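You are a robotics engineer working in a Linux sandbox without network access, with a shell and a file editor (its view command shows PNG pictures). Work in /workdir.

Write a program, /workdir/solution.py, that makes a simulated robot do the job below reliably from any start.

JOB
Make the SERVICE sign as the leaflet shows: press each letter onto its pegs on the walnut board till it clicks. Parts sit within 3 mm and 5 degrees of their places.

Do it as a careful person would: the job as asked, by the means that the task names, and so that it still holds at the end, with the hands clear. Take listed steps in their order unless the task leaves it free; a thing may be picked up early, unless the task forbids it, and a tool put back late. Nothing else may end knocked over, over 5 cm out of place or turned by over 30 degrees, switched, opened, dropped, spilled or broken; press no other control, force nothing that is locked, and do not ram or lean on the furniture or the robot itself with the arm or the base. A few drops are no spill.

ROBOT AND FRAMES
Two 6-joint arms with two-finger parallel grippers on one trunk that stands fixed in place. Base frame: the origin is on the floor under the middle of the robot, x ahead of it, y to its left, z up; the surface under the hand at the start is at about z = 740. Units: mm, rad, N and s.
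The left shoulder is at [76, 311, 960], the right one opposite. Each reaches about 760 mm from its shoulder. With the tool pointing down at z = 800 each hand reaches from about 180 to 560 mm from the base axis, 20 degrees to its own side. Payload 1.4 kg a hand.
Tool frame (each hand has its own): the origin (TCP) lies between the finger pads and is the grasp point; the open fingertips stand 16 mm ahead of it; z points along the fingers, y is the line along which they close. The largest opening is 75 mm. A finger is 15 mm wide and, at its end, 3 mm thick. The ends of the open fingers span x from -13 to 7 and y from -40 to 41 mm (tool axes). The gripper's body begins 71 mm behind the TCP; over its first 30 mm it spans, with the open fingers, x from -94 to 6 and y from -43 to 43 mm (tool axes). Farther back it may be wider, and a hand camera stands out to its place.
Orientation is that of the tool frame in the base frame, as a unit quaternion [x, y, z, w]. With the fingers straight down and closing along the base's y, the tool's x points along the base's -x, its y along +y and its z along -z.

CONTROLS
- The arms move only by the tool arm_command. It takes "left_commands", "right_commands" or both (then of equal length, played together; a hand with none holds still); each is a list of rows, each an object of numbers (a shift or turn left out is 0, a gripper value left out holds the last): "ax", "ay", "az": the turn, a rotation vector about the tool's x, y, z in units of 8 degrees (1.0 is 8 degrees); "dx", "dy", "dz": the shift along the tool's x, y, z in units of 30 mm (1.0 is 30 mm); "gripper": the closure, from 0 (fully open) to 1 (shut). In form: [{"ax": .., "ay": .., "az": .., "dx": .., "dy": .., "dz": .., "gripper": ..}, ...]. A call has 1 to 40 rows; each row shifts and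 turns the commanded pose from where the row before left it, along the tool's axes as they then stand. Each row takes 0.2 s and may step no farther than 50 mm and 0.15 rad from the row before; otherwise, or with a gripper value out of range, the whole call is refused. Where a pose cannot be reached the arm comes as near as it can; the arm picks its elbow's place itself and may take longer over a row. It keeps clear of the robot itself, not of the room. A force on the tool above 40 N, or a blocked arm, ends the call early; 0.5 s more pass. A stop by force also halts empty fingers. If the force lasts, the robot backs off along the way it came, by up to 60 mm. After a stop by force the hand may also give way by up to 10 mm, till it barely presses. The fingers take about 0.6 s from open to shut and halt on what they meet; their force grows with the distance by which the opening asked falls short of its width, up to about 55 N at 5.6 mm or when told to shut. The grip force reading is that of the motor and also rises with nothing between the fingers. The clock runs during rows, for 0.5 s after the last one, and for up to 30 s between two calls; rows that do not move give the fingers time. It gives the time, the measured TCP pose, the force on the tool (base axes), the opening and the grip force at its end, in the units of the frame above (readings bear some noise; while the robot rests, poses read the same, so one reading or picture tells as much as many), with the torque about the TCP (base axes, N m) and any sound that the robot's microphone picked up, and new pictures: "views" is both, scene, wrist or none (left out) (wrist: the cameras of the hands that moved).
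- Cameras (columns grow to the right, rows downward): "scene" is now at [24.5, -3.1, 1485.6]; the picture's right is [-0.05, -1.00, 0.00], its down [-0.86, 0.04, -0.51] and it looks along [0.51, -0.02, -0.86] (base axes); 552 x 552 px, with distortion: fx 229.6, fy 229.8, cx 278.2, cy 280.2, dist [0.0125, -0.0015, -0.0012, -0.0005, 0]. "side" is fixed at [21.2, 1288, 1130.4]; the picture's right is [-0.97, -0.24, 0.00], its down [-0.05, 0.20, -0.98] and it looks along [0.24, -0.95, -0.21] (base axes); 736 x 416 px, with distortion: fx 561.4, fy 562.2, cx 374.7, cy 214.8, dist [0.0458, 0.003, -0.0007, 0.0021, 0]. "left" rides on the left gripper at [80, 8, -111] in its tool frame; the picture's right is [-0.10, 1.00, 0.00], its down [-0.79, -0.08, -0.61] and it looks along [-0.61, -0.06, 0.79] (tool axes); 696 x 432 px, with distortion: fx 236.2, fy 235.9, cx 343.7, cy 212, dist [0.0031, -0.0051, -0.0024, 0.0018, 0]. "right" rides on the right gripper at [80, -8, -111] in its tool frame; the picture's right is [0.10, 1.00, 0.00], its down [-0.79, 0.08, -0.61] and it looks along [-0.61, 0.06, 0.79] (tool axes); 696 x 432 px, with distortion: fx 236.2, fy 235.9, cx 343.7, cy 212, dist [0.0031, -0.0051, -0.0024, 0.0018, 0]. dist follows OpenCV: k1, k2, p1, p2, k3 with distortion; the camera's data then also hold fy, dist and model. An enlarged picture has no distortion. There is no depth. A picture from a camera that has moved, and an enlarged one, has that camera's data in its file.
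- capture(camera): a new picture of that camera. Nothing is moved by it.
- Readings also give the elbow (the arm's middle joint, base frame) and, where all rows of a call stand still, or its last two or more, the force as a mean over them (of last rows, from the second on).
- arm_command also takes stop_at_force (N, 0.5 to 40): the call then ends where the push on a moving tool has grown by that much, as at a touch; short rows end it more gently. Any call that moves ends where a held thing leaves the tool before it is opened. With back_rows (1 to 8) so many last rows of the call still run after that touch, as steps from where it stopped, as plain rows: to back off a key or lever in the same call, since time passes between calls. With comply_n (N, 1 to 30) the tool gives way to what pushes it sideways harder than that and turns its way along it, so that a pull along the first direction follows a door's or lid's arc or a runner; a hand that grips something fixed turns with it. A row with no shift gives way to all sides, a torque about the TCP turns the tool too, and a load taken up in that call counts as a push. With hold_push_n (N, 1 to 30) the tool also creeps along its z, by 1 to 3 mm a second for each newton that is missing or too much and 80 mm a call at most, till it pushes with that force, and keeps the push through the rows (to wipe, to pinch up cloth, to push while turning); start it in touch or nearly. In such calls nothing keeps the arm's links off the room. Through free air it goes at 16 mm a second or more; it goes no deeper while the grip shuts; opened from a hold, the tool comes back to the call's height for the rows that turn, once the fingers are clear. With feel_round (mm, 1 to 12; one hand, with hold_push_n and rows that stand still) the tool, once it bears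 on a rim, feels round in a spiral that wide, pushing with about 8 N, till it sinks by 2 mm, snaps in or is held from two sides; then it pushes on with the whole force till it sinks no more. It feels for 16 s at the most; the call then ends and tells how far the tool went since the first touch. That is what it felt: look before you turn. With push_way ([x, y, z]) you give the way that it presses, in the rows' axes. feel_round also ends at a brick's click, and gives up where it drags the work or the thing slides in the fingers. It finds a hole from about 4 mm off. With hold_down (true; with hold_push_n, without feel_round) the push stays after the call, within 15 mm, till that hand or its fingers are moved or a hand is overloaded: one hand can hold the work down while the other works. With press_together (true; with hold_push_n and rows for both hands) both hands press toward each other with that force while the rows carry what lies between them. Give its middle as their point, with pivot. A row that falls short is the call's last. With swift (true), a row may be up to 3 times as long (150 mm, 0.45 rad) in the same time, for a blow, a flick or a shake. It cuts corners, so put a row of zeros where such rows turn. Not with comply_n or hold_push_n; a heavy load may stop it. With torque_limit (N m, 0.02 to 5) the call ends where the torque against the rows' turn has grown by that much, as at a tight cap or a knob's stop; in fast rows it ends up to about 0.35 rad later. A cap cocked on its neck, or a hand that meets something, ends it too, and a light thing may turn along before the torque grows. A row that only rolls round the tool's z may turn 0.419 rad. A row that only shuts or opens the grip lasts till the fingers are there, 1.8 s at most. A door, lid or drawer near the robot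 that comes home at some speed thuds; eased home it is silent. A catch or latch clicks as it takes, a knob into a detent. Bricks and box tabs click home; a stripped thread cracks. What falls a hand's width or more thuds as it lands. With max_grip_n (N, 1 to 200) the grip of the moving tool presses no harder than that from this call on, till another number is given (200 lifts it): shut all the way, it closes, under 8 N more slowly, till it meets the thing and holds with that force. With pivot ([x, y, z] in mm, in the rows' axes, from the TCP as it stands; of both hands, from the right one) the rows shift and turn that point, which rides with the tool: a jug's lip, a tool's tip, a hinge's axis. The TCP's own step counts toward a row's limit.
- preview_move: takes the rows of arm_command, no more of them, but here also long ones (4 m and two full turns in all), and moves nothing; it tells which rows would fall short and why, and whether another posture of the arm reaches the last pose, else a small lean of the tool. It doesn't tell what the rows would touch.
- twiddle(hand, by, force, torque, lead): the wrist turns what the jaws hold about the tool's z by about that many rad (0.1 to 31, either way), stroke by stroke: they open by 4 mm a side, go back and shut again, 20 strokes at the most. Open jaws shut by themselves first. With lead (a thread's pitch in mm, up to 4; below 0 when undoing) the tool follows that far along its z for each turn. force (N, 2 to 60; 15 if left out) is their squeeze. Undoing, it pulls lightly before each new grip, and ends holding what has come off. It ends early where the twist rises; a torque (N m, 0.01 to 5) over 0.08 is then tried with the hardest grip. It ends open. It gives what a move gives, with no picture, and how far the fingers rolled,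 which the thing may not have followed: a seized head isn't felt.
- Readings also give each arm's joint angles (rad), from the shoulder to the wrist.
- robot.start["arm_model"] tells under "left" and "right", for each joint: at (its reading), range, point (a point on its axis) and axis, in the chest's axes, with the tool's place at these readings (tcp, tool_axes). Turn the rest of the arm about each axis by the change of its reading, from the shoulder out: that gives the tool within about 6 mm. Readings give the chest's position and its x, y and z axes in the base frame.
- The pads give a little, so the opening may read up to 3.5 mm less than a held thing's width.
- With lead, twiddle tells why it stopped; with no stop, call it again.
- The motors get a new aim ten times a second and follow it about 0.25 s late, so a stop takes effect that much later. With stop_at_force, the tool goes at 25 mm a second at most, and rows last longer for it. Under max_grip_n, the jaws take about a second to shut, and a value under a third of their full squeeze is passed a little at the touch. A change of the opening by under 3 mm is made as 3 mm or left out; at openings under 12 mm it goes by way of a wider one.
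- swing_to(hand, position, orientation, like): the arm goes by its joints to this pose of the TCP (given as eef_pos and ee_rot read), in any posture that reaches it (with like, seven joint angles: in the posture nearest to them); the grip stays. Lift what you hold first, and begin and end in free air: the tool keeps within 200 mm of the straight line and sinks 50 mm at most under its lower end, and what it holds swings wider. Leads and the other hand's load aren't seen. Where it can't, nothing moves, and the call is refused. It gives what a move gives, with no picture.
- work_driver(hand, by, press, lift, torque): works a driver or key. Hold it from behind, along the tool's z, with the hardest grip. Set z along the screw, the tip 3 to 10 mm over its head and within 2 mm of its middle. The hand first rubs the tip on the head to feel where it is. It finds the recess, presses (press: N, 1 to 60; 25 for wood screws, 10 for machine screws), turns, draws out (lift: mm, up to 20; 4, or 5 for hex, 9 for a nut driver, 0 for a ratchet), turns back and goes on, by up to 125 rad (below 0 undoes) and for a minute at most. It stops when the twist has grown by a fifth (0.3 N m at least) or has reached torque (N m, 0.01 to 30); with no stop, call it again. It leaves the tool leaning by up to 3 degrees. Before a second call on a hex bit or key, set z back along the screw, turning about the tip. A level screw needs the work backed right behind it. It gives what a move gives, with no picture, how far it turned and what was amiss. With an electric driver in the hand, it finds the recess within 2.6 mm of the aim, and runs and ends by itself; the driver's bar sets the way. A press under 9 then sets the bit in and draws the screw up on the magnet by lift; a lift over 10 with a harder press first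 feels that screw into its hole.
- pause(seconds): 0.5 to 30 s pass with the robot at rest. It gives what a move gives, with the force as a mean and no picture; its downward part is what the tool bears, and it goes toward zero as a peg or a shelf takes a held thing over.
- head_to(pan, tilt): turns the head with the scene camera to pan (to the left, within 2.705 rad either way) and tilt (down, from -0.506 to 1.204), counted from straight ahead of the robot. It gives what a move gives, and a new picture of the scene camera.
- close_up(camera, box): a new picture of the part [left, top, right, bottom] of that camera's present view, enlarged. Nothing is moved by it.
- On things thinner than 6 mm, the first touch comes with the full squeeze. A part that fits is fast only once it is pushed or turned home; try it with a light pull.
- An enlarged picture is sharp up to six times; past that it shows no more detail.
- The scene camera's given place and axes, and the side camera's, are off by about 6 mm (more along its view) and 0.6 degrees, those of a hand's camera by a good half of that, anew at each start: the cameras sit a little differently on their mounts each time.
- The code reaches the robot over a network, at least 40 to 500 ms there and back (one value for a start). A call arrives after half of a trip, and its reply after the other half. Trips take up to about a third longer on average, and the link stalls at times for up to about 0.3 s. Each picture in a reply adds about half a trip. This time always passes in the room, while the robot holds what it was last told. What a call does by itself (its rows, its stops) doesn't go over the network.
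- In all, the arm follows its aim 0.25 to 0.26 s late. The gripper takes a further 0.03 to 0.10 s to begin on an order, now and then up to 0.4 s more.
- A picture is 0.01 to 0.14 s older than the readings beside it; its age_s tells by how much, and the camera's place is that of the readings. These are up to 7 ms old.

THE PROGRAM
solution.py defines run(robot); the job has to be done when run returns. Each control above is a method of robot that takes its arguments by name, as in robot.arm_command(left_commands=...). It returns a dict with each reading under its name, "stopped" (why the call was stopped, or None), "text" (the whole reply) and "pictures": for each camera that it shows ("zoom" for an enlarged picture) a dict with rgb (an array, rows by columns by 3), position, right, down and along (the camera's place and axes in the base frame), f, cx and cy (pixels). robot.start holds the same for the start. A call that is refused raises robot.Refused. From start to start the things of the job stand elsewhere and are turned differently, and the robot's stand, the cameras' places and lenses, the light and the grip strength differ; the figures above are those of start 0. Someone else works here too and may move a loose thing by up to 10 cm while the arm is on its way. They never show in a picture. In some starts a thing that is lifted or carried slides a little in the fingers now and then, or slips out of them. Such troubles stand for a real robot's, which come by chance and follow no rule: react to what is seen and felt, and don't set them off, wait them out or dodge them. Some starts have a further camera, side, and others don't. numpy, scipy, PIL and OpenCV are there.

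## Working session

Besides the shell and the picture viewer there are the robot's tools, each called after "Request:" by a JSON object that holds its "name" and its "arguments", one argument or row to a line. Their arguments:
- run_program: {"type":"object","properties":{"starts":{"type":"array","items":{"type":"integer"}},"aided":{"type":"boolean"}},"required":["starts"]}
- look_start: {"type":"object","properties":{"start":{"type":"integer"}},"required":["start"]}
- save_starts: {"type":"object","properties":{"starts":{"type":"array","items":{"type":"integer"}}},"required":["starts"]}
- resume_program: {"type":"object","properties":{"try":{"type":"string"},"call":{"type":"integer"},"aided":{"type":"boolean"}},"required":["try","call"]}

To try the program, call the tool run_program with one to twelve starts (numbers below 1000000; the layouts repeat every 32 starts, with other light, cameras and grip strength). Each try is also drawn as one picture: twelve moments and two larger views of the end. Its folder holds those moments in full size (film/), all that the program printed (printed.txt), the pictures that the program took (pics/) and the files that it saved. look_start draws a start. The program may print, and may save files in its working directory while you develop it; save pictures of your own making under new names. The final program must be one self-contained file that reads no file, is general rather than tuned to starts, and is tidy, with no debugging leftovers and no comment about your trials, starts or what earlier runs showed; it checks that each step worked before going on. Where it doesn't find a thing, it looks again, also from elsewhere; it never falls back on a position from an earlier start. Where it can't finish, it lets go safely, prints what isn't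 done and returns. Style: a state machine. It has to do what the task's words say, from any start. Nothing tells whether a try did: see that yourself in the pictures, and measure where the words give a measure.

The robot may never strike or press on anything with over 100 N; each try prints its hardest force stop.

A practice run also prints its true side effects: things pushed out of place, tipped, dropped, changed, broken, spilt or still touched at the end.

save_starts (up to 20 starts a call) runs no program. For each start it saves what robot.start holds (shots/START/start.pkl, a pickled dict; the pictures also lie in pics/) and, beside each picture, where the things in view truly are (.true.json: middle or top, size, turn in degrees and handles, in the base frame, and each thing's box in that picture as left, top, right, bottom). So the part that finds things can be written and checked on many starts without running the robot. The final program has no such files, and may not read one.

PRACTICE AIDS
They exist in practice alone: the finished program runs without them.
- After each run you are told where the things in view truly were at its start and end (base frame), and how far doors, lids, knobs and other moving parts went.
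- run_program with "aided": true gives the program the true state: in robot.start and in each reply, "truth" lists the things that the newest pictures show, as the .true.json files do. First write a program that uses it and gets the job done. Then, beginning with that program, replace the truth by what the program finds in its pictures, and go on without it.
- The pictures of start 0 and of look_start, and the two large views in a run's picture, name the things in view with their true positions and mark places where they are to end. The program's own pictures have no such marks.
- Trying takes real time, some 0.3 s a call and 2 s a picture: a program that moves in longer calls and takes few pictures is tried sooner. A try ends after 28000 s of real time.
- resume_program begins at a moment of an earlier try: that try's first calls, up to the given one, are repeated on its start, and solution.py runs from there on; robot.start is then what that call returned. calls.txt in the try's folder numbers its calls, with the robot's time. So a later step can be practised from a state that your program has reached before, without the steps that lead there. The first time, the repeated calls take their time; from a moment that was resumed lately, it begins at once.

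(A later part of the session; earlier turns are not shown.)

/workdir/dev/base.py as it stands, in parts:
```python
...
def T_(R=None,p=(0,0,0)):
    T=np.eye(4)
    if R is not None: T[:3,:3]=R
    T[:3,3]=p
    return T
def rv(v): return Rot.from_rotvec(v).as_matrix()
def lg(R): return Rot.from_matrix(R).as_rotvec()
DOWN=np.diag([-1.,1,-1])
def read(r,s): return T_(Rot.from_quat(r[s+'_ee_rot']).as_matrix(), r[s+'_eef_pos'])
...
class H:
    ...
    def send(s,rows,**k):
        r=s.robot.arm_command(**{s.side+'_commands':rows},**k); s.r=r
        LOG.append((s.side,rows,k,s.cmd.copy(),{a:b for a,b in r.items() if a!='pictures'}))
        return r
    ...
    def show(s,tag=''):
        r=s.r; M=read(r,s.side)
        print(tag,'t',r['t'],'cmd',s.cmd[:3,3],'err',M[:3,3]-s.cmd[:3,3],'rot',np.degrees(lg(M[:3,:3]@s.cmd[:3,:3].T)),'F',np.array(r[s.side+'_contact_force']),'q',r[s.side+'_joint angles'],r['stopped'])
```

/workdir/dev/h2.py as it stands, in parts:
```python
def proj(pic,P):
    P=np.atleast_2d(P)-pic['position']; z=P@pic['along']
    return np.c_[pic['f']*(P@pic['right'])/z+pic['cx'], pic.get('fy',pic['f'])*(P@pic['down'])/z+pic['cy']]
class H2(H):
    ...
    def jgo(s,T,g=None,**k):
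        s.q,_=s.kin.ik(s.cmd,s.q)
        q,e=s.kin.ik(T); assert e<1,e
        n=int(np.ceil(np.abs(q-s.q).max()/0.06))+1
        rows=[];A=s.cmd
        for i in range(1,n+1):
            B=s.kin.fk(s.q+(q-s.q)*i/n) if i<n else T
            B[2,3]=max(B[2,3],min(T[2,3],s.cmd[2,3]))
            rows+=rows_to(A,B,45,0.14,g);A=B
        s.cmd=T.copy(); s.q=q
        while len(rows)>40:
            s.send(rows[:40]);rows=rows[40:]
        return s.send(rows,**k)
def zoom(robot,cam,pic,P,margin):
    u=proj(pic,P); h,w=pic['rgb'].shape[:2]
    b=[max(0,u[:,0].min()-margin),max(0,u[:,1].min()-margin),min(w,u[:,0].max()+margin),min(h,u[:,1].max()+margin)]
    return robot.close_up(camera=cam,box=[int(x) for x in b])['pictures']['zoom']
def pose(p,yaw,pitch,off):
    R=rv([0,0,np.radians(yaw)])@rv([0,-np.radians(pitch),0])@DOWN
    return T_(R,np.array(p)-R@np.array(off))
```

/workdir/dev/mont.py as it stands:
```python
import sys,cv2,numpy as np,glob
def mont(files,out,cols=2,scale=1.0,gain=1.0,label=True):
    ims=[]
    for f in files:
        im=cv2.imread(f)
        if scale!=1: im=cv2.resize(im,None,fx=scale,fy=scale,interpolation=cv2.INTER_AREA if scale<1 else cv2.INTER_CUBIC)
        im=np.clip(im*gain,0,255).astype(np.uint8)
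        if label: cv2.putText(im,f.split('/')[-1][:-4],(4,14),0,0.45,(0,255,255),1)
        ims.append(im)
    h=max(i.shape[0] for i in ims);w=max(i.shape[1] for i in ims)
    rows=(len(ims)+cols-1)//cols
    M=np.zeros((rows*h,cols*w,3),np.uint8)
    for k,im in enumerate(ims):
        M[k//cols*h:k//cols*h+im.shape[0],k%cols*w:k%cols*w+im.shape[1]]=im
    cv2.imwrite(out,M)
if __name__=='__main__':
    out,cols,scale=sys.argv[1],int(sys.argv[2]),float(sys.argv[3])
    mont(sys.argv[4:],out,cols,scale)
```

View /workdir/view/a.png

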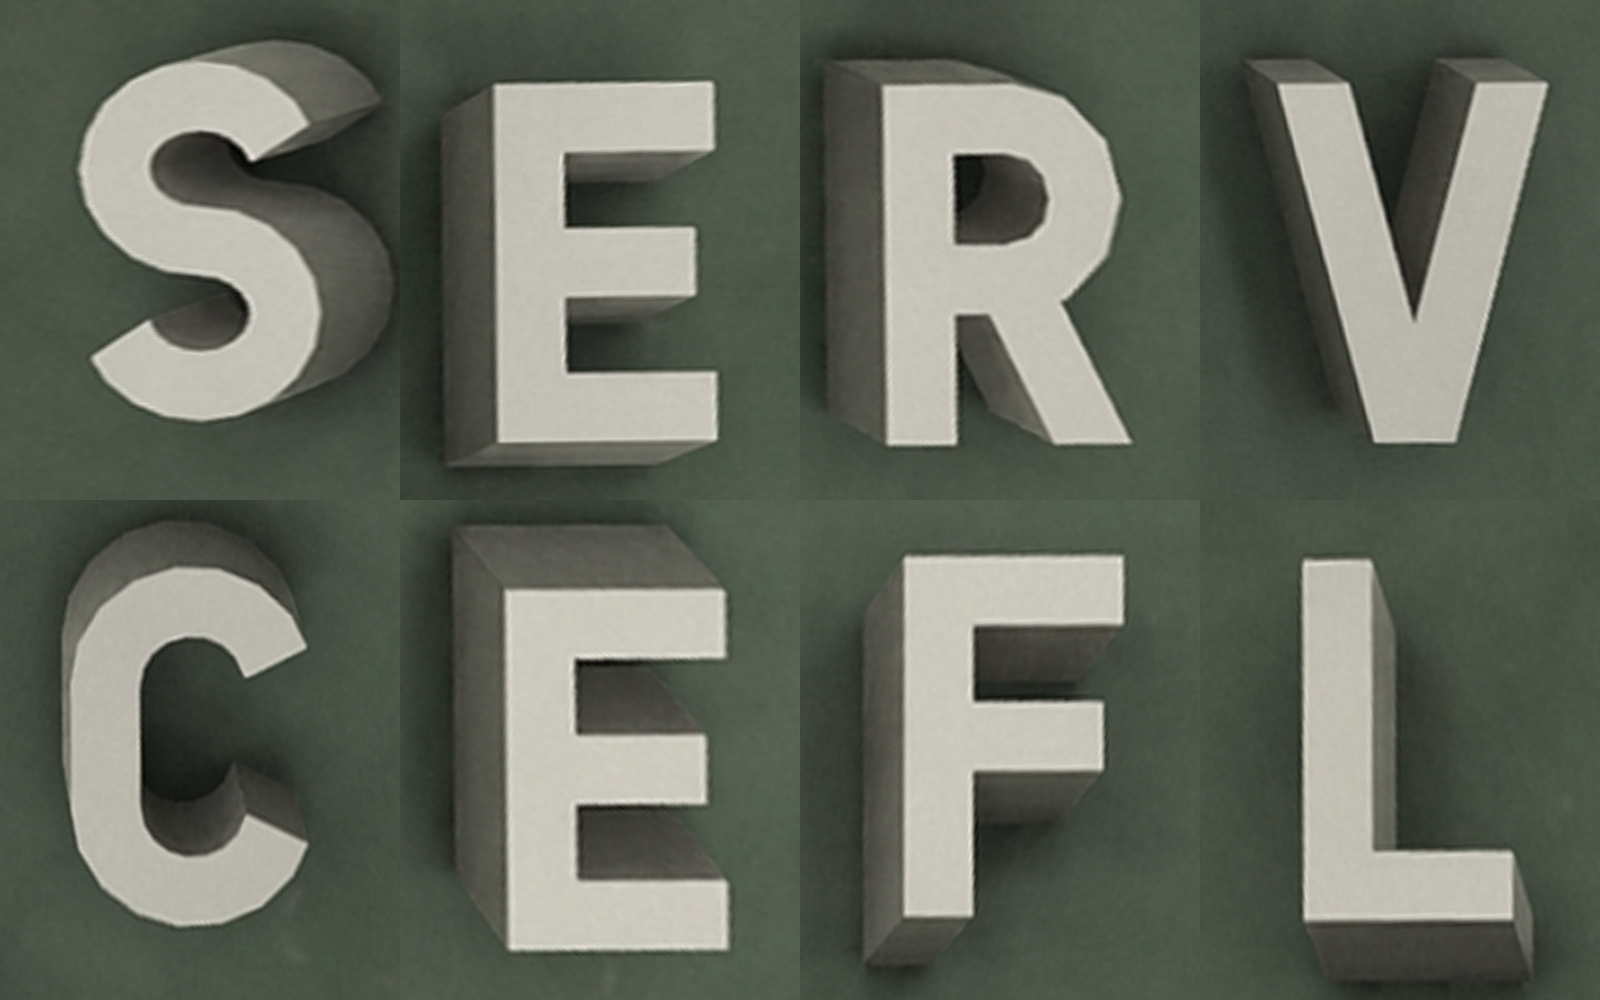

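View /workdir/view/b.png

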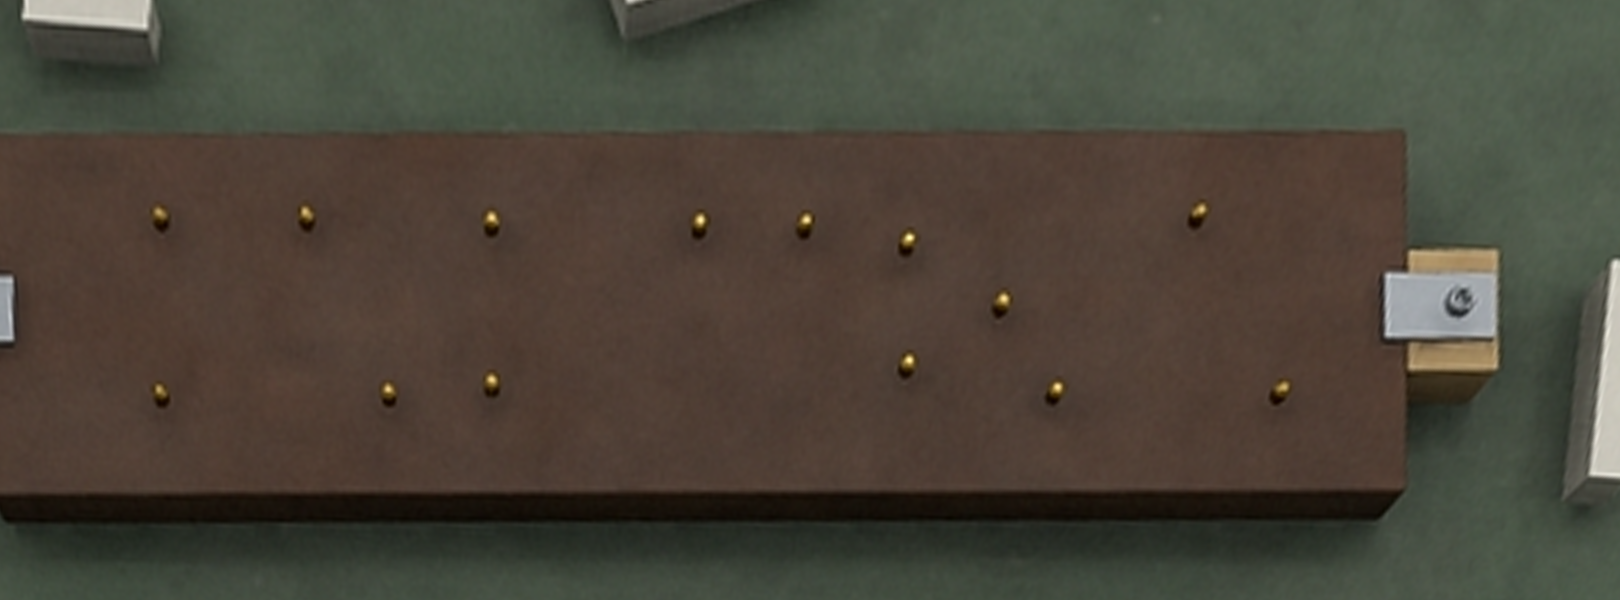

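```bash
cd /workdir; cat > dev/vis0.py <<'EOF'
def camT(pic):
    R=np.array([pic['right'],pic['down'],pic['along']]).T
    return T_(Rot.from_matrix(R).as_matrix(),pic['position'])
def inv(T): return T_(T[:3,:3].T,-T[:3,:3].T@T[:3,3])
def app(T,P): return P@T[:3,:3].T+T[:3,3]
def pix(pic,P):
    x,y=P[...,0]/P[...,2],P[...,1]/P[...,2]
    if 'dist' in pic:
        k1,k2,p1,p2,k3=pic['dist']; r=x*x+y*y; g=1+r*(k1+r*(k2+r*k3))
        x,y=x*g+2*p1*x*y+p2*(r+2*x*x),y*g+p1*(r+2*y*y)+2*p2*x*y
    return np.stack([pic['f']*x+pic['cx'],pic.get('fy',pic['f'])*y+pic['cy']],-1)
def samp(im,u):
    u=u.astype(np.float32); sh=u.shape[:-1]; u=u.reshape(sh[0],-1,2)
    return cv2.remap(im,u[...,0],u[...,1],cv2.INTER_LINEAR,borderMode=cv2.BORDER_REPLICATE).reshape(sh+im.shape[2:])
def arc(c,rx,ry,a0,a1,n):
    a=np.radians(np.linspace(a0,a1,n+1)); return [(c[0]+rx*np.cos(t),c[1]+ry*np.sin(t)) for t in a]
def edge_points(rings,step=2.0,skip=1.0):
    P=[];Tn=[];I=[]
    for ri,ring in enumerate(rings):
        ring=np.array(ring,float)
        for i,(a,b) in enumerate(zip(ring,np.roll(ring,-1,0))):
            L=np.linalg.norm(b-a); sk=min(skip,L/4); n=max(1,int((L-2*sk)/step))
            for t in sk+(np.arange(n)+.5)/n*(L-2*sk):
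                P.append(a+(b-a)*t/L);Tn.append((b-a)/L);I.append((ri,i))
    return np.array(P),np.array(Tn),np.array(I)
from scipy.ndimage import gaussian_filter1d
def search(pic,im,T,P,Tn,N,reach,sig=1.0):
    u=pix(pic,app(T,P)); t=pix(pic,app(T,P+.2*Tn))-u; t/=np.linalg.norm(t,axis=1)[:,None]
    n=np.c_[t[:,1],-t[:,0]]; n*=np.sign(((pix(pic,app(T,P+.2*N))-u)*n).sum(1))[:,None]
    s=np.arange(-reach-3,reach+3.01,.5)
    pr=np.mean([samp(im,u[:,None]+n[:,None]*s[None,:,None]+k*t[:,None]) for k in (-1.5,0,1.5)],0)
    g=-gaussian_filter1d(pr,2*sig,axis=1,order=1)*2
    j=6+np.argmax(g[:,6:-6],1); i=np.arange(len(u))
    a,b,c=g[i,j-1],g[i,j],g[i,j+1]
    d=s[j]+.25*np.clip((a-c)/np.minimum(a-2*b+c,-1e-6),-1,1)
    h,w=im.shape
    ok=(b>=a)&(b>=c)&(u[:,0]>3)&(u[:,0]<w-4)&(u[:,1]>3)&(u[:,1]<h-4)
    return u,n,d,b*ok
def jac(pic,T,P,n):
    u=pix(pic,app(T,P)); J=[]
    for k in range(6):
        d=np.zeros(6); d[k]=1e-4 if k>2 else 1e-2
        J.append(((pix(pic,app(T@T_(rv(d[3:]),d[:3]),P))-u)*n).sum(1)/d[k])
    return np.array(J).T
EOF
cat > dev/shapes0.py <<'EOF'
def mirror(p): return [(x,-y) for x,y in p[::-1]]
SH={
'e':[[(-22,-36),(22,-36),(22,-22),(-8,-22),(-8,-7),(18,-7),(18,7),(-8,7),(-8,22),(22,22),(22,36),(-22,36)]],
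'f':[[(-22,-36),(-8,-36),(-8,-7),(18,-7),(18,7),(-8,7),(-8,22),(22,22),(22,36),(-22,36)]],
'l':[[(-21,-36),(21,-36),(21,-22),(-7,-22),(-7,36),(-21,36)]],
'v':[[(-8,-36),(8,-36),(27,36),(12.5,36),(0,-12),(-12.5,36),(-27,36)]],
'r':[[(-24.5,-36),(-10.5,-36),(-10.5,-10),(-3.5,-10),(9,-36),(24.5,-36),(11,-7.2)]+arc((0,13),23,23,-30,90,4)+[(-24.5,36)],[(-10.5,4),(-10.5,22)]+arc((0,13),9,9,90,-90,6)],
}
h=arc((0,12),24,24,25,180,6); hi=arc((0,12),10,10,25,180,6)
SH['c']=[h+mirror(h)+mirror(hi)[::-1]+hi[::-1]]
h=arc((0,14.5),10,7.5,270,20,11)[:-1]+[(10,16.5),(22,23.5)]+arc((0,14.5),24,21.5,25,270,11)[1:-1]
SH['s']=[h+[(-x,-y) for x,y in h]]
EOF
cat > /tmp/t.py <<'EOF'
for f in ('base','vis0','shapes0'): exec(open(f'dev/{f}.py').read())
D=pickle.load(open('data0.pkl','rb'))
def fit(pic,T,rings,reaches=(12,8,4,2,2)):
    im=cv2.cvtColor(pic['rgb'],cv2.COLOR_RGB2GRAY).astype(np.float32)
    P,Tn,I=edge_points(rings,1.5); P=np.c_[P,0*P[:,0]]; N=np.c_[Tn[:,1],-Tn[:,0],0*P[:,0]];Tn=np.c_[Tn,0*P[:,0]]
    for r in reaches:
        u,n,d,b=search(pic,im,T,P,Tn,N,r); J=jac(pic,T,P,n); w=(b>3)*1.
        x=np.zeros(6)
        for k in range(6):
            W=w/(1+((d-J@x)/max(r/4,.5))**2)
            x=np.linalg.solve(J.T@(J*W[:,None])+np.diag([0,0,0.001,30,30,0]),J.T@(W*d))
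        T=T@T_(rv(x[3:]),x[:3])
    return T,np.median(np.abs(d-J@x))
def coarse(pic,T,rings):
    im=cv2.cvtColor(pic['rgb'],cv2.COLOR_RGB2GRAY).astype(np.float32); S=1
    X,Y=np.meshgrid(np.arange(-70,71.),np.arange(-80,81.))
    o=samp(im,pix(pic,app(T,np.dstack([X,Y,0*X]))))
    best=(-1,)
    for a in range(-9,10,3):
        m=np.zeros((91,71),np.uint8); R=rv([0,0,np.radians(a)])[:2,:2]
        cv2.fillPoly(m,[np.round((np.array(r)@R.T+[35,45])*8).astype(np.int32) for r in rings],255,cv2.LINE_AA,3)
        c=cv2.matchTemplate(o,m.astype(np.float32),cv2.TM_CCOEFF_NORMED); _,v,_,l=cv2.minMaxLoc(c)
        if v>best[0]: best=(v,a,l)
    return T@T_(rv([0,0,np.radians(best[1])]),(best[2][0]-35,best[2][1]-35,0))
out={};F=[]
for i,(cam,t,p,r) in enumerate(D):
    if isinstance(t,str) or t['name'][-1]=='i' or i in (25,26,27): continue
    k=t['name'][-1]
    O=T_(rv([0,0,np.radians(t['yaw'])]),(t['centre'][0],t['centre'][1],759))
    T=inv(camT(p))@O
    T=coarse(p,T,SH[k]); T,e=fit(p,T,SH[k])
    A=camT(p)@T
    print(i,cam,k,round(e,2),A[:3,3]-O[:3,3],np.degrees(lg(A[:3,:3]@O[:3,:3].T)))
    F.append((k,p,T,cam))
    S=8
    X,Y=np.meshgrid(np.arange(-32,32,1/S),np.arange(40,-40,-1/S))
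    im=samp(p['rgb'][...,::-1].copy(),pix(p,app(T,np.dstack([X,Y,0*X]))))
    for ring in SH[k]:
        for x,y in ring: cv2.circle(im,(int((x+32)*S),int((40-y)*S)),2,(0,0,255),-1)
    out[i]=im
pickle.dump(F,open('fits0.pkl','wb'))
cv2.imwrite('view/a.png',np.vstack([np.hstack([out[i] for i in (13,14,34)]),np.hstack([out[i] for i in (23,24,36)])]))
EOF
python3 /tmp/t.py
```

```text
0 scene s 0.13 [-2.69 -3.99  4.42] [-0.24 -0.93 -0.8 ]
1 scene e 0.07 [ 2.11 -1.7  -1.48] [-0.06 -0.11  0.56]
2 scene r 0.09 [ 0.9  -2.08  1.58] [-0.23  0.28  0.47]
3 scene v 0.06 [ 1.49 -2.41  1.58] [ 0.26 -0.84  0.51]
5 scene c 0.22 [-6.78 -7.84 15.71] [0.23 1.44 0.04]
6 scene e 0.06 [ 4.17 -3.81 -0.66] [-0.26 -0.19  0.36]
7 scene f 0.07 [ 4.62 -4.93 -3.8 ] [-0.23 -0.62  0.2 ]
8 scene l 0.08 [ 4.27 -0.98 -3.17] [ 0.02 -0.54  0.09]
13 left s 0.37 [-2.78 -3.29 -1.39] [1.73 0.19 1.27]
14 left s 0.4 [-1.77 -4.25  2.63] [ 2.55 -0.19  0.97]
15 left e 0.09 [ 2.7  -0.15 -3.09] [2.02 0.37 1.28]
16 left e 0.2 [-2.31  2.64  4.4 ] [ 2.61 -1.56  1.07]
17 left e 0.17 [-1.44 -0.06 -0.52] [1.38 0.44 2.45]
18 left e 0.1 [ 1.6   0.5  -1.02] [1.96 0.64 1.91]
23 left c 0.63 [-3.17 -0.61  2.44] [3.67 0.85 1.21]
24 left c 0.76 [-2.83  4.   -3.38] [5.63 2.61 1.12]
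34 right r 0.16 [8.12 6.74 6.27] [ 0.52 -1.88  5.24]
35 right v 0.1 [ 4.86 -3.59 -2.21] [ 2.42 -1.1   4.19]
36 right v 0.09 [ 8.96 12.61  1.25] [-1.99 -0.11  4.75]
37 right v 0.17 [-4.25 -4.6   1.73] [ 1.39 -1.12  4.47]
38 right v 0.08 [7.59 0.07 5.09] [-1.08 -2.12  4.8 ]
39 right e 0.05 [ 5.92 -9.94  5.66] [-1.69 -1.41  4.74]
40 right f 0.13 [ 2.94 -5.72 -2.69] [ 2.22 -1.68  4.32]
41 right f 0.06 [12.3   5.49 -2.21] [ 0.99 -1.29  4.63]
42 right f 0.1 [-5.99 -5.52  0.51] [ 0.66 -2.34  4.3 ]
43 right f 0.08 [ 6.35 -4.37  4.74] [-1.37 -1.32  4.83]
```

View /workdir/view/a.png

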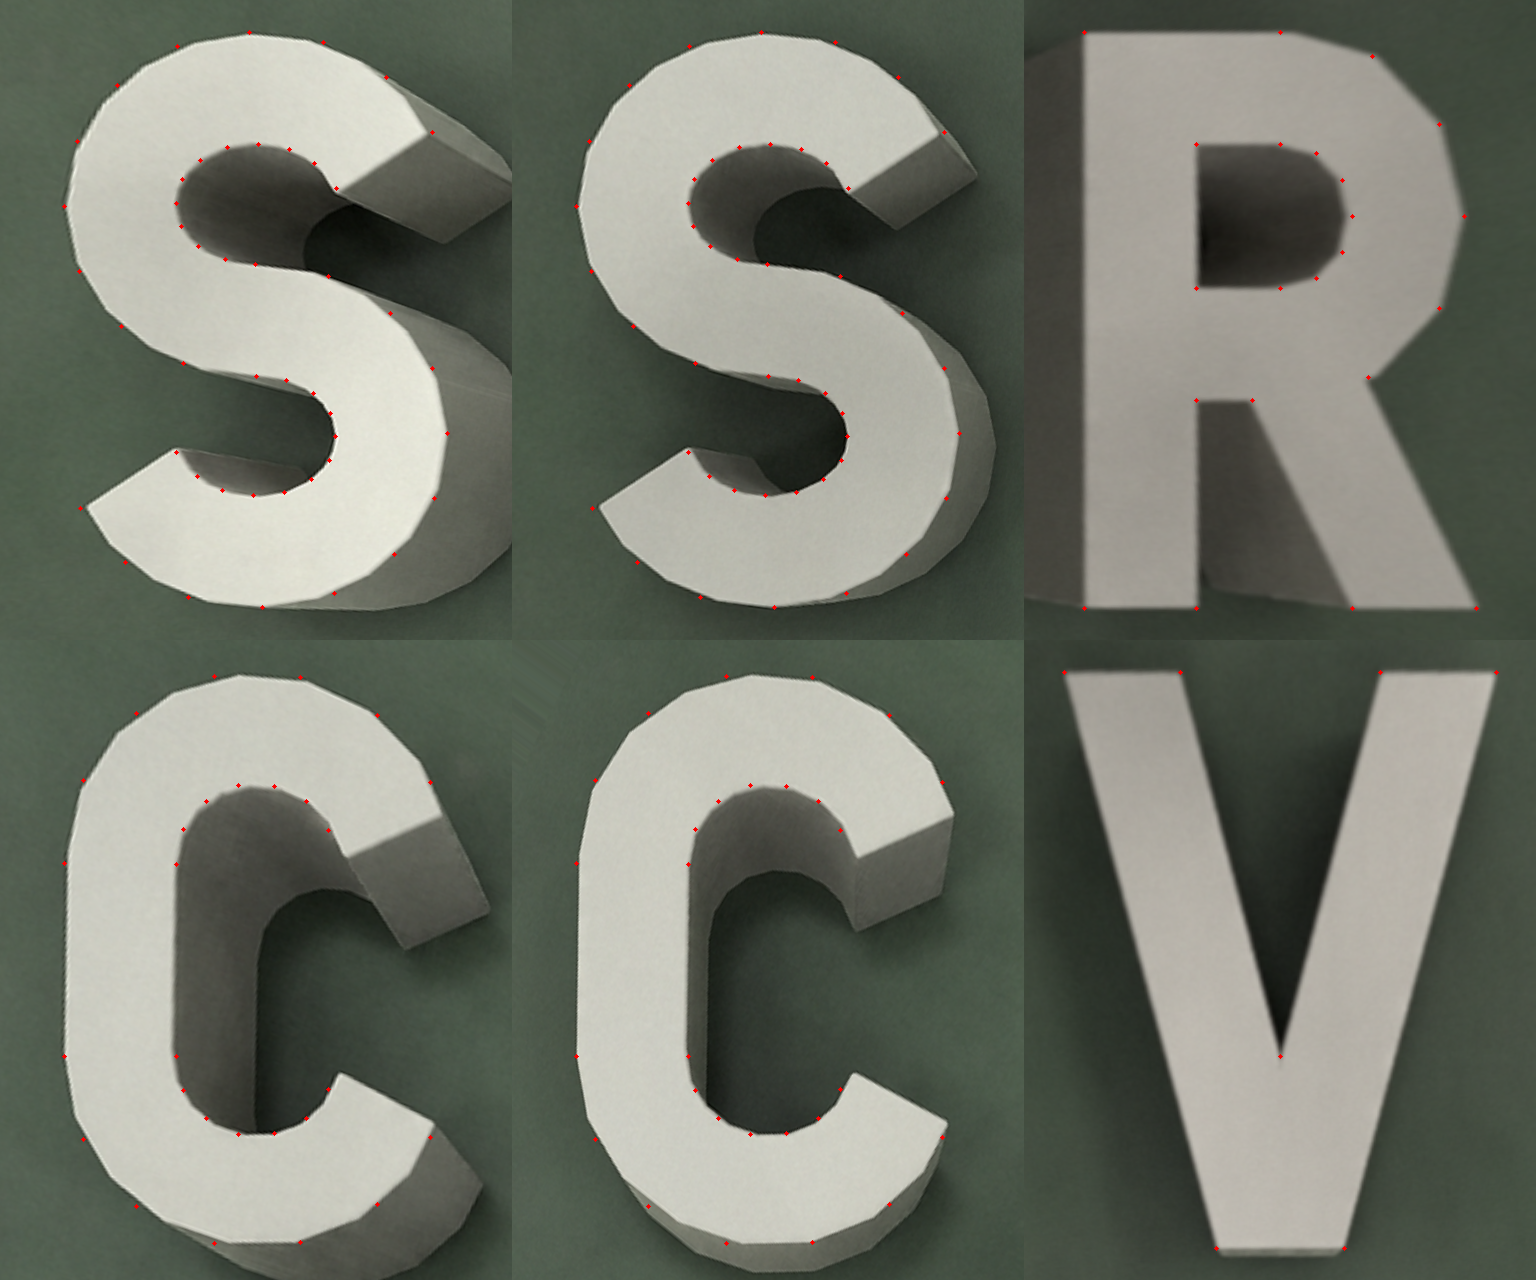

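```bash
cd /workdir; python3 - <<'EOF'
s=open('dev/base.py').read()
s=s.replace("""        return r
    def go(""","""        M=read(r,s.side)
        off=np.linalg.norm(M[:3,3]-s.cmd[:3,3]); ang=np.degrees(np.linalg.norm(lg(M[:3,:3]@s.cmd[:3,:3].T)))
        s.bad=bool(r['stopped'] or 'out of reach' in r['text'] or off>18 or ang>3)
        if s.bad:
            print('RESYNC',s.side,round(off,1),round(ang,1),r['stopped'],[l for l in r['text'].split('\\n') if 'reach' in l]); s.cmd=M
        return r
    def go(""")
open('dev/base.py','w').write(s)
s=open('dev/h2.py').read()
s=s.replace("""            s.send(rows[:40]);rows=rows[40:]""","""            s.robot.arm_command(**{s.side+'_commands':rows[:40]});rows=rows[40:]""")
s=s.replace("""    return robot.close_up(""","""    if b[2]-b[0]<20 or b[3]-b[1]<20: return pic
    return robot.close_up(""")
open('dev/h2.py','w').write(s)
EOF
cat dev/base.py dev/kin.py dev/h2.py > solution.py; cat >> solution.py <<'EOF'
def run(robot):
    hs={s:H2(robot,s) for s in ('left','right')}
    L,R=hs['left'],hs['right']
    D=[]
    def keep(tag,p,r): D.append((tag,p,{a:b for a,b in r.items() if a!='pictures'}))
    L.jgo(T_(rv([0,0,1.3])@DOWN,(120,520,1000)))
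    R.jgo(T_(rv([0,0,-1.3])@DOWN,(120,-520,1000)))
    r=robot.capture(camera='scene'); keep('scene',r['pictures']['scene'],r)
    r=robot.capture(camera='side'); keep('side',r['pictures']['side'],r)
    keep('side',robot.close_up(camera='side',box=[400,150,640,400])['pictures']['zoom'],r)
    side=r['pictures']['side']
    for yaw in (-14,76):
        r=L.jgo(T_(rv([0,0,np.radians(yaw)])@DOWN,(330,420,950)))
        M=read(r,'left')
        keep('hand',zoom(robot,'side',side,M[:3,3]+np.array([[a,0,b] for a in (-150,150) for b in (-30,330)]),3),r)
        keep('tip',zoom(robot,'side',side,M[:3,3]+np.array([[a,0,b] for a in (-70,70) for b in (-30,90)]),3),r)
    L.jgo(pose((300,260,900),-90,45,(0,0,0)))
    for yaw in (0,90):
        R.jgo(T_(rv([0,0,np.radians(yaw)])@DOWN,(330,100,880)))
        r=robot.capture(camera='left'); p=r['pictures']['left']; keep('lr',p,r)
        M=read(r,'right')
        keep('lrz',zoom(robot,'left',p,M[:3,3]+np.array([[a,0,b] for a in (-45,45) for b in (-25,40)]),3),r)
    pickle.dump(D,open('data.pkl','wb'))
EOF
```

```text
(no output)
```

Request:
{"name": "run_program", "arguments": {
  "starts": [0]
}}

```text
start 0: the program crashed; ended at 31 s after 13 calls; force stops 0; side effects: none; picture: runs/009_start0/film.png
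truly, at the start (base frame, mm): letter s middle [567.0, 363.0, 749.0], turned -164.0 degrees; letter e middle [455.0, 261.0, 749.0], turned 5.0 degrees; letter r middle [570.0, -74.0, 749.0], turned 17.0 degrees; letter v middle [283.0, -292.0, 749.0], turned -13.0 degrees; letter i middle [214.0, 344.0, 747.0], turned -93.0 degrees; letter c middle [346.0, 279.0, 749.0], turned 119.0 degrees; letter e middle [541.0, -487.0, 749.0], turned 8.0 degrees; letter f middle [412.0, -392.0, 749.0], turned -96.0 degrees; letter l middle [565.0, 130.0, 749.0], turned -95.0 degrees
truly, at the end (base frame, mm): letter s middle [567.0, 363.0, 749.0], turned -164.0 degrees; letter e middle [455.0, 261.0, 749.0], turned 5.0 degrees; letter r middle [570.0, -74.0, 749.0], turned 17.0 degrees; letter v middle [283.0, -292.0, 749.0], turned -13.0 degrees; letter i middle [214.0, 344.0, 747.0], turned -93.0 degrees; letter c middle [346.0, 279.0, 749.0], turned 119.0 degrees; letter e middle [541.0, -487.0, 749.0], turned 8.0 degrees; letter l middle [565.0, 130.0, 749.0], turned -95.0 degrees; letter f middle [412.0, -392.0, 749.0], turned -96.0 degrees
Traceback (most recent call last):
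  File "solution.py", line 120, in run
    R.jgo(T_(rv([0,0,np.radians(yaw)])@DOWN,(330,100,880)))
    ~~~~~^^^^^^^^^^^^^^^^^^^^^^^^^^^^^^^^^^^^^^^^^^^^^^^^^^
  File "solution.py", line 83, in jgo
    q,e=s.kin.ik(T); assert e<1,e
                            ^^^
AssertionError: 6.263945299294232
```

```bash
cd /workdir; sed -i 's/(330,100,880)/(330,40,880)/; s/(300,260,900)/(300,200,900)/' solution.py
```

```text
(no output)
```

Request:
{"name": "run_program", "arguments": {
  "starts": [0]
}}

```text
start 0: the program crashed; ended at 37 s after 14 calls; force stops 0; side effects: none; picture: runs/010_start0/film.png
truly, at the start (base frame, mm): letter s middle [567.0, 363.0, 749.0], turned -164.0 degrees; letter e middle [455.0, 261.0, 749.0], turned 5.0 degrees; letter r middle [570.0, -74.0, 749.0], turned 17.0 degrees; letter v middle [283.0, -292.0, 749.0], turned -13.0 degrees; letter i middle [214.0, 344.0, 747.0], turned -93.0 degrees; letter c middle [346.0, 279.0, 749.0], turned 119.0 degrees; letter e middle [541.0, -487.0, 749.0], turned 8.0 degrees; letter f middle [412.0, -392.0, 749.0], turned -96.0 degrees; letter l middle [565.0, 130.0, 749.0], turned -95.0 degrees
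truly, at the end (base frame, mm): letter s middle [567.0, 363.0, 749.0], turned -164.0 degrees; letter e middle [455.0, 261.0, 749.0], turned 5.0 degrees; letter r middle [570.0, -74.0, 749.0], turned 17.0 degrees; letter v middle [283.0, -292.0, 749.0], turned -13.0 degrees; letter i middle [214.0, 344.0, 747.0], turned -93.0 degrees; letter c middle [346.0, 279.0, 749.0], turned 119.0 degrees; letter e middle [541.0, -487.0, 749.0], turned 8.0 degrees; letter l middle [565.0, 130.0, 749.0], turned -95.0 degrees; leaflet middle [776.0, 19.0, 873.0], turned -99.0 degrees; letter f middle [412.0, -392.0, 749.0], turned -96.0 degrees
Traceback (most recent call last):
  File "solution.py", line 122, in run
    M=read(r,'right')
  File "solution.py", line 12, in read
    def read(r,s): return T_(Rot.from_quat(r[s+'_ee_rot']).as_matrix(), r[s+'_eef_pos'])
                                           ~^^^^^^^^^^^^^
KeyError: 'right_ee_rot'
```

```bash
cd /workdir; ls runs/010_start0/pics/*.png; python3 dev/mont.py view/a.png 2 1 $(ls runs/010_start0/pics/*.png | grep -v 000_ | head -7);  python3 dev/mont.py view/b.png 2 1 $(ls runs/010_start0/pics/*.png | grep -v 000_ | tail -4)
```

```text
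runs/010_start0/pics/000_left.png
runs/010_start0/pics/000_right.png
runs/010_start0/pics/000_scene.png
runs/010_start0/pics/000_side.png
runs/010_start0/pics/004_scene.png
runs/010_start0/pics/005_side.png
runs/010_start0/pics/006_zoom.png
runs/010_start0/pics/008_zoom.png
runs/010_start0/pics/009_zoom.png
runs/010_start0/pics/012_zoom.png
runs/010_start0/pics/013_zoom.png
runs/010_start0/pics/018_left.png
```

View /workdir/view/a.png

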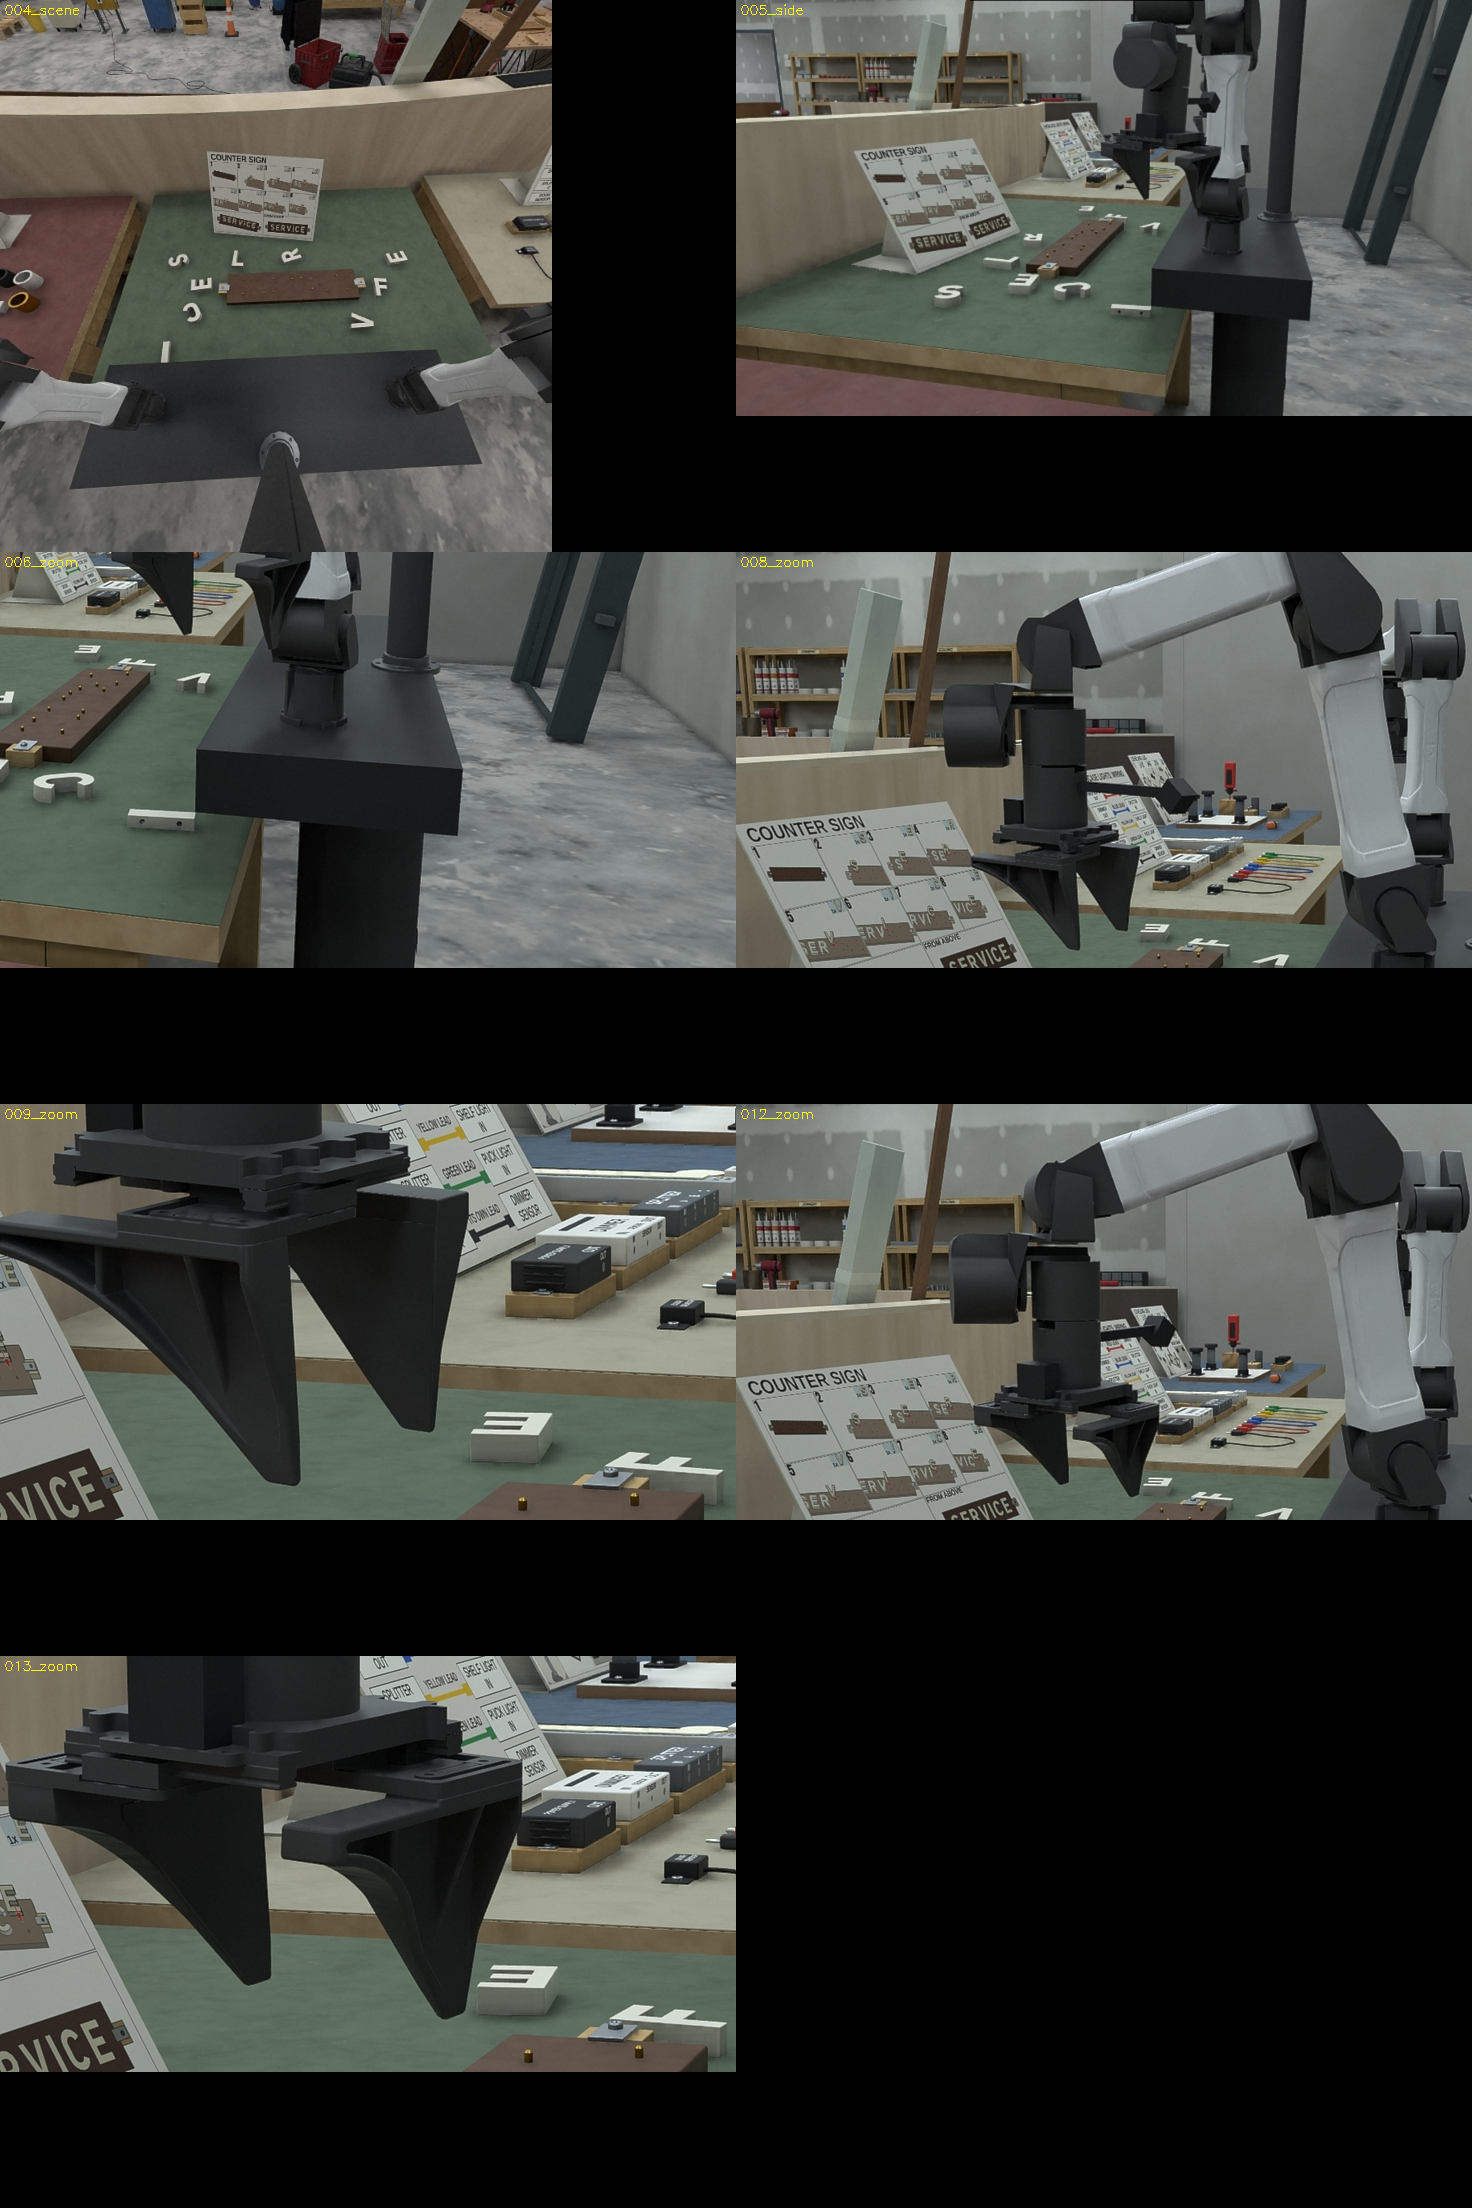

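View /workdir/view/b.png

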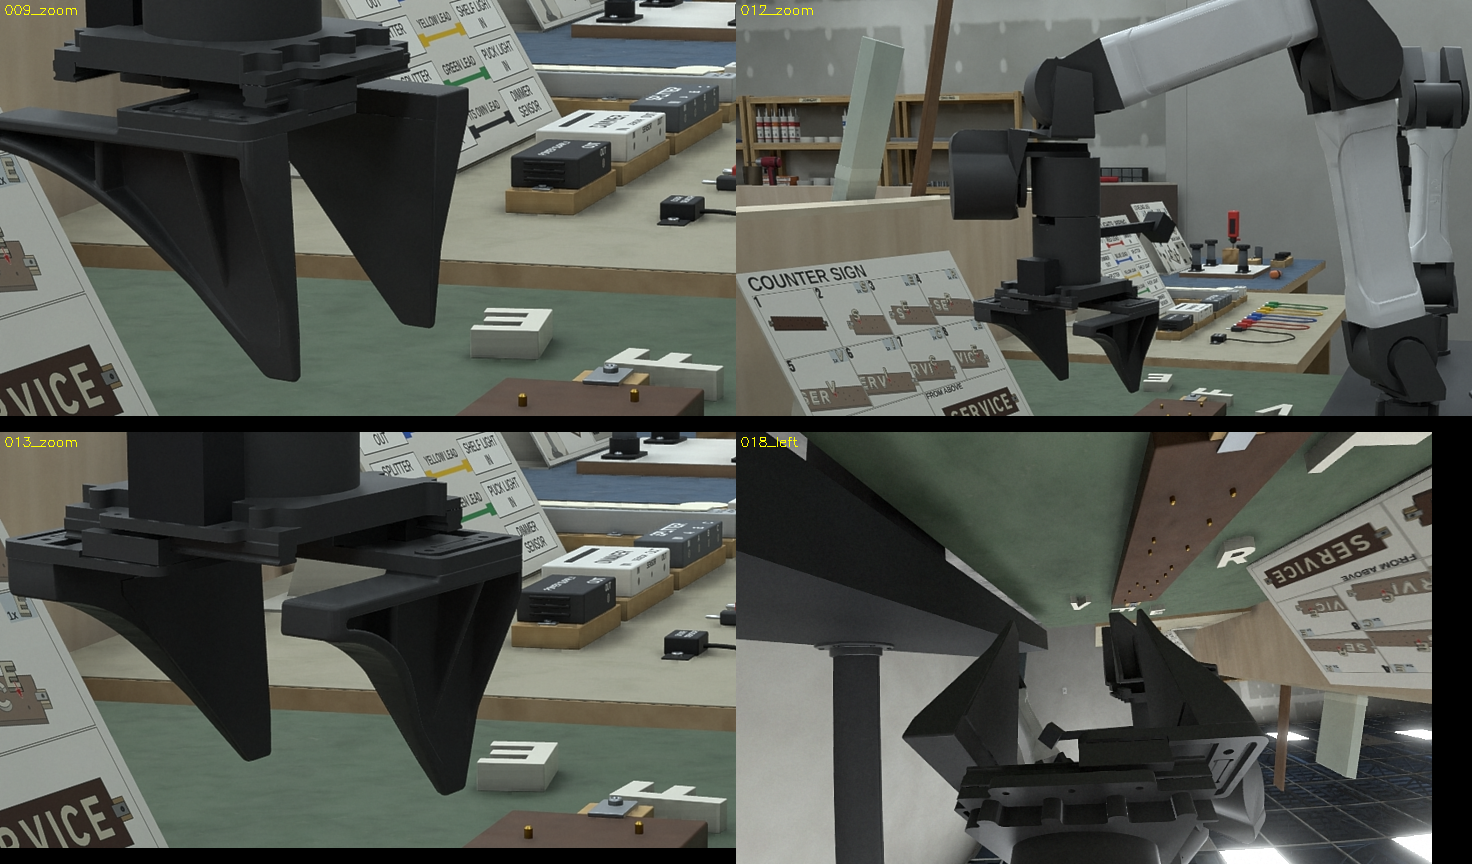

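```bash
cd /workdir; cat > /tmp/t.py <<'EOF'
for f in ('base','vis0'): exec(open(f'dev/{f}.py').read())
import json
def load(n):
    p=json.load(open(f'runs/010_start0/pics/{n}.json')); return p
def ray(p,u):
    d=np.array([(u[0]-p['cx'])/p['f'],(u[1]-p['cy'])/p['f'],1]); C=camT(p); return C[:3,3],C[:3,:3]@d
def onplane(p,u,T,ax,v):
    o,d=ray(p,u); Ti=inv(T); o=app(Ti,o); d=Ti[:3,:3]@d
    return o+d*(v-o[ax])/d[ax]
M=T_(rv([0,0,np.radians(-14)])@DOWN,(330,420,950))
p=load('009_zoom')
print('finger'); 
for u in [(298,381),(270,377),(237,330),(200,280),(150,220),(100,180),(0,135),(288,130),(293,250)]: print(u,onplane(p,u,M,1,40))
for u in [(432,327),(402,320),(290,155),(467,86)]: print(u,onplane(p,u,M,1,-37.5))
p=load('008_zoom')
for nm,u in [('cam',(1198-736,796-552)),('cam',(1185-736,812-552)),('cam',(1178-736,778-552)),('motor',(944-736,765-552)),('motor',(944-736,700-552)),('wrist',(1018-736,640-552)),('body',(1022-736,800-552)),('body',(1086-736,800-552)),('rail',(992-736,835-552)),('rail',(1118-736,832-552))]: print(nm,onplane(p,u,M,1,0))
# stand
def tri(a,b):
    (o1,d1),(o2,d2)=a,b
    t=np.linalg.lstsq(np.c_[d1,-d2],o2-o1,rcond=None)[0]; return o1+t[0]*d1,o2+t[1]*d2
sc=load('004_scene'); sd=load('006_zoom')
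print(tri(ray(sc,(108,365)),ray(sd,(197,749-552))))
print(tri(ray(sc,(70,488)),ray(sd,(462,768-552))))
P=tri(ray(sc,(108,365)),ray(sd,(197,749-552)))[0]
print(onplane(sd,(197,811-552),np.eye(4),1,P[1]))
print(onplane(sc,(437,349),np.eye(4),2,P[2]))
print('table',[onplane(sc,u,np.eye(4),2,740) for u in [(154,194),(408,187),(98,362),(500,370)]])
sd=load('005_side')
print('leaflet')
for a,b in [((208,152),(854-736,150)),((213,233),(920-736,273)),((323,159),(974-736,139)),((313,240),(1017-736,229))]: print(tri(ray(sc,a),ray(sd,b)))
EOF
python3 /tmp/t.py
```

```text
finger
(298, 381) [ 1.29 40.   18.79]
(270, 377) [-9.33 40.   18.63]
(237, 330) [-21.51  40.     4.73]
(200, 280) [-35.28  40.   -10.08]
(150, 220) [-54.16  40.   -27.82]
(100, 180) [-73.56  40.   -39.26]
(0, 135) [-113.88   40.    -51.15]
(288, 130) [ -0.06  40.   -60.1 ]
(293, 250) [  0.67  40.   -22.74]
(432, 327) [  2.14 -37.5   15.58]
(402, 320) [ -9.74 -37.5   14.33]
(290, 155) [-53.79 -37.5  -38.76]
(467, 86) [ 17.06 -37.5  -66.35]
cam [  98.87    0.   -116.62]
cam [  86.32    0.   -102.66]
cam [  79.63    0.   -131.12]
motor [-178.6    0.  -136.7]
motor [-174.43    0.   -197.63]
wrist [ -84.36    0.   -249.35]
body [ -86.37    0.   -106.54]
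body [ -14.87    0.   -109.14]
rail [-123.51    0.    -72.09]
rail [ 18.48   0.   -82.18]
(array([162.22, 436.57, 855.97]), array([166.82, 436.95, 857.24]))
(array([-81.2 , 432.47, 857.87]), array([-74.37, 432.15, 856.5 ]))
[165.89 436.57 794.24]
[ 164.07 -440.09  855.97]
table [array([986.29, 559.92, 740.  ]), array([ 982.19, -695.3 ,  740.  ]), array([198.07, 551.7 , 740.  ]), array([ 118.52, -688.14,  740.  ])]
leaflet
(array([ 873.02,  217.  , 1002.75]), array([ 875.73,  218.54, 1008.21]))
(array([715.19, 245.59, 744.36]), array([715.38, 245.64, 744.56]))
(array([ 804.7 , -197.65, 1006.24]), array([ 801.79, -198.81, 1001.99]))
(array([ 660.01, -178.8 ,  740.81]), array([ 668.36, -176.85,  747.47]))
```

```bash
cd /workdir; cat > /tmp/t.py <<'EOF'
for f in ('base','vis0'): exec(open(f'dev/{f}.py').read())
im=cv2.imread('d0/45_right_board.png').astype(np.float32)
im2=cv2.imread('d0/55_right_board.png').astype(np.float32)
def ch(im):
    im=cv2.GaussianBlur(im,(0,0),.7)
    b,g,r=[np.log(im[...,i]+6) for i in range(3)]
    return [np.clip(x*255,0,255).astype(np.uint8) for x in ((r-g)*1.2+.4,(g-b)*.8)]
o=[]
for i in (im,im2):
    o.append(np.vstack([np.clip(i*1.5,0,255).astype(np.uint8)]+[cv2.cvtColor(x,8) for x in ch(i)]))
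cv2.imwrite('view/a.png',np.hstack(o))
z=cv2.imread('runs/005_start2/pics/008_zoom.png')
cv2.imwrite('view/b.png',np.clip(cv2.resize(np.hstack([z[45:125,465:545],z[185:265,10:90]]),None,fx=6,fy=6,interpolation=cv2.INTER_CUBIC)*1.8,0,255))
EOF
python3 /tmp/t.py
```

```text
[ WARN:0@0.392] global loadsave.cpp:1063 imwrite_ Unsupported depth image for selected encoder is fallbacked to CV_8U.
```

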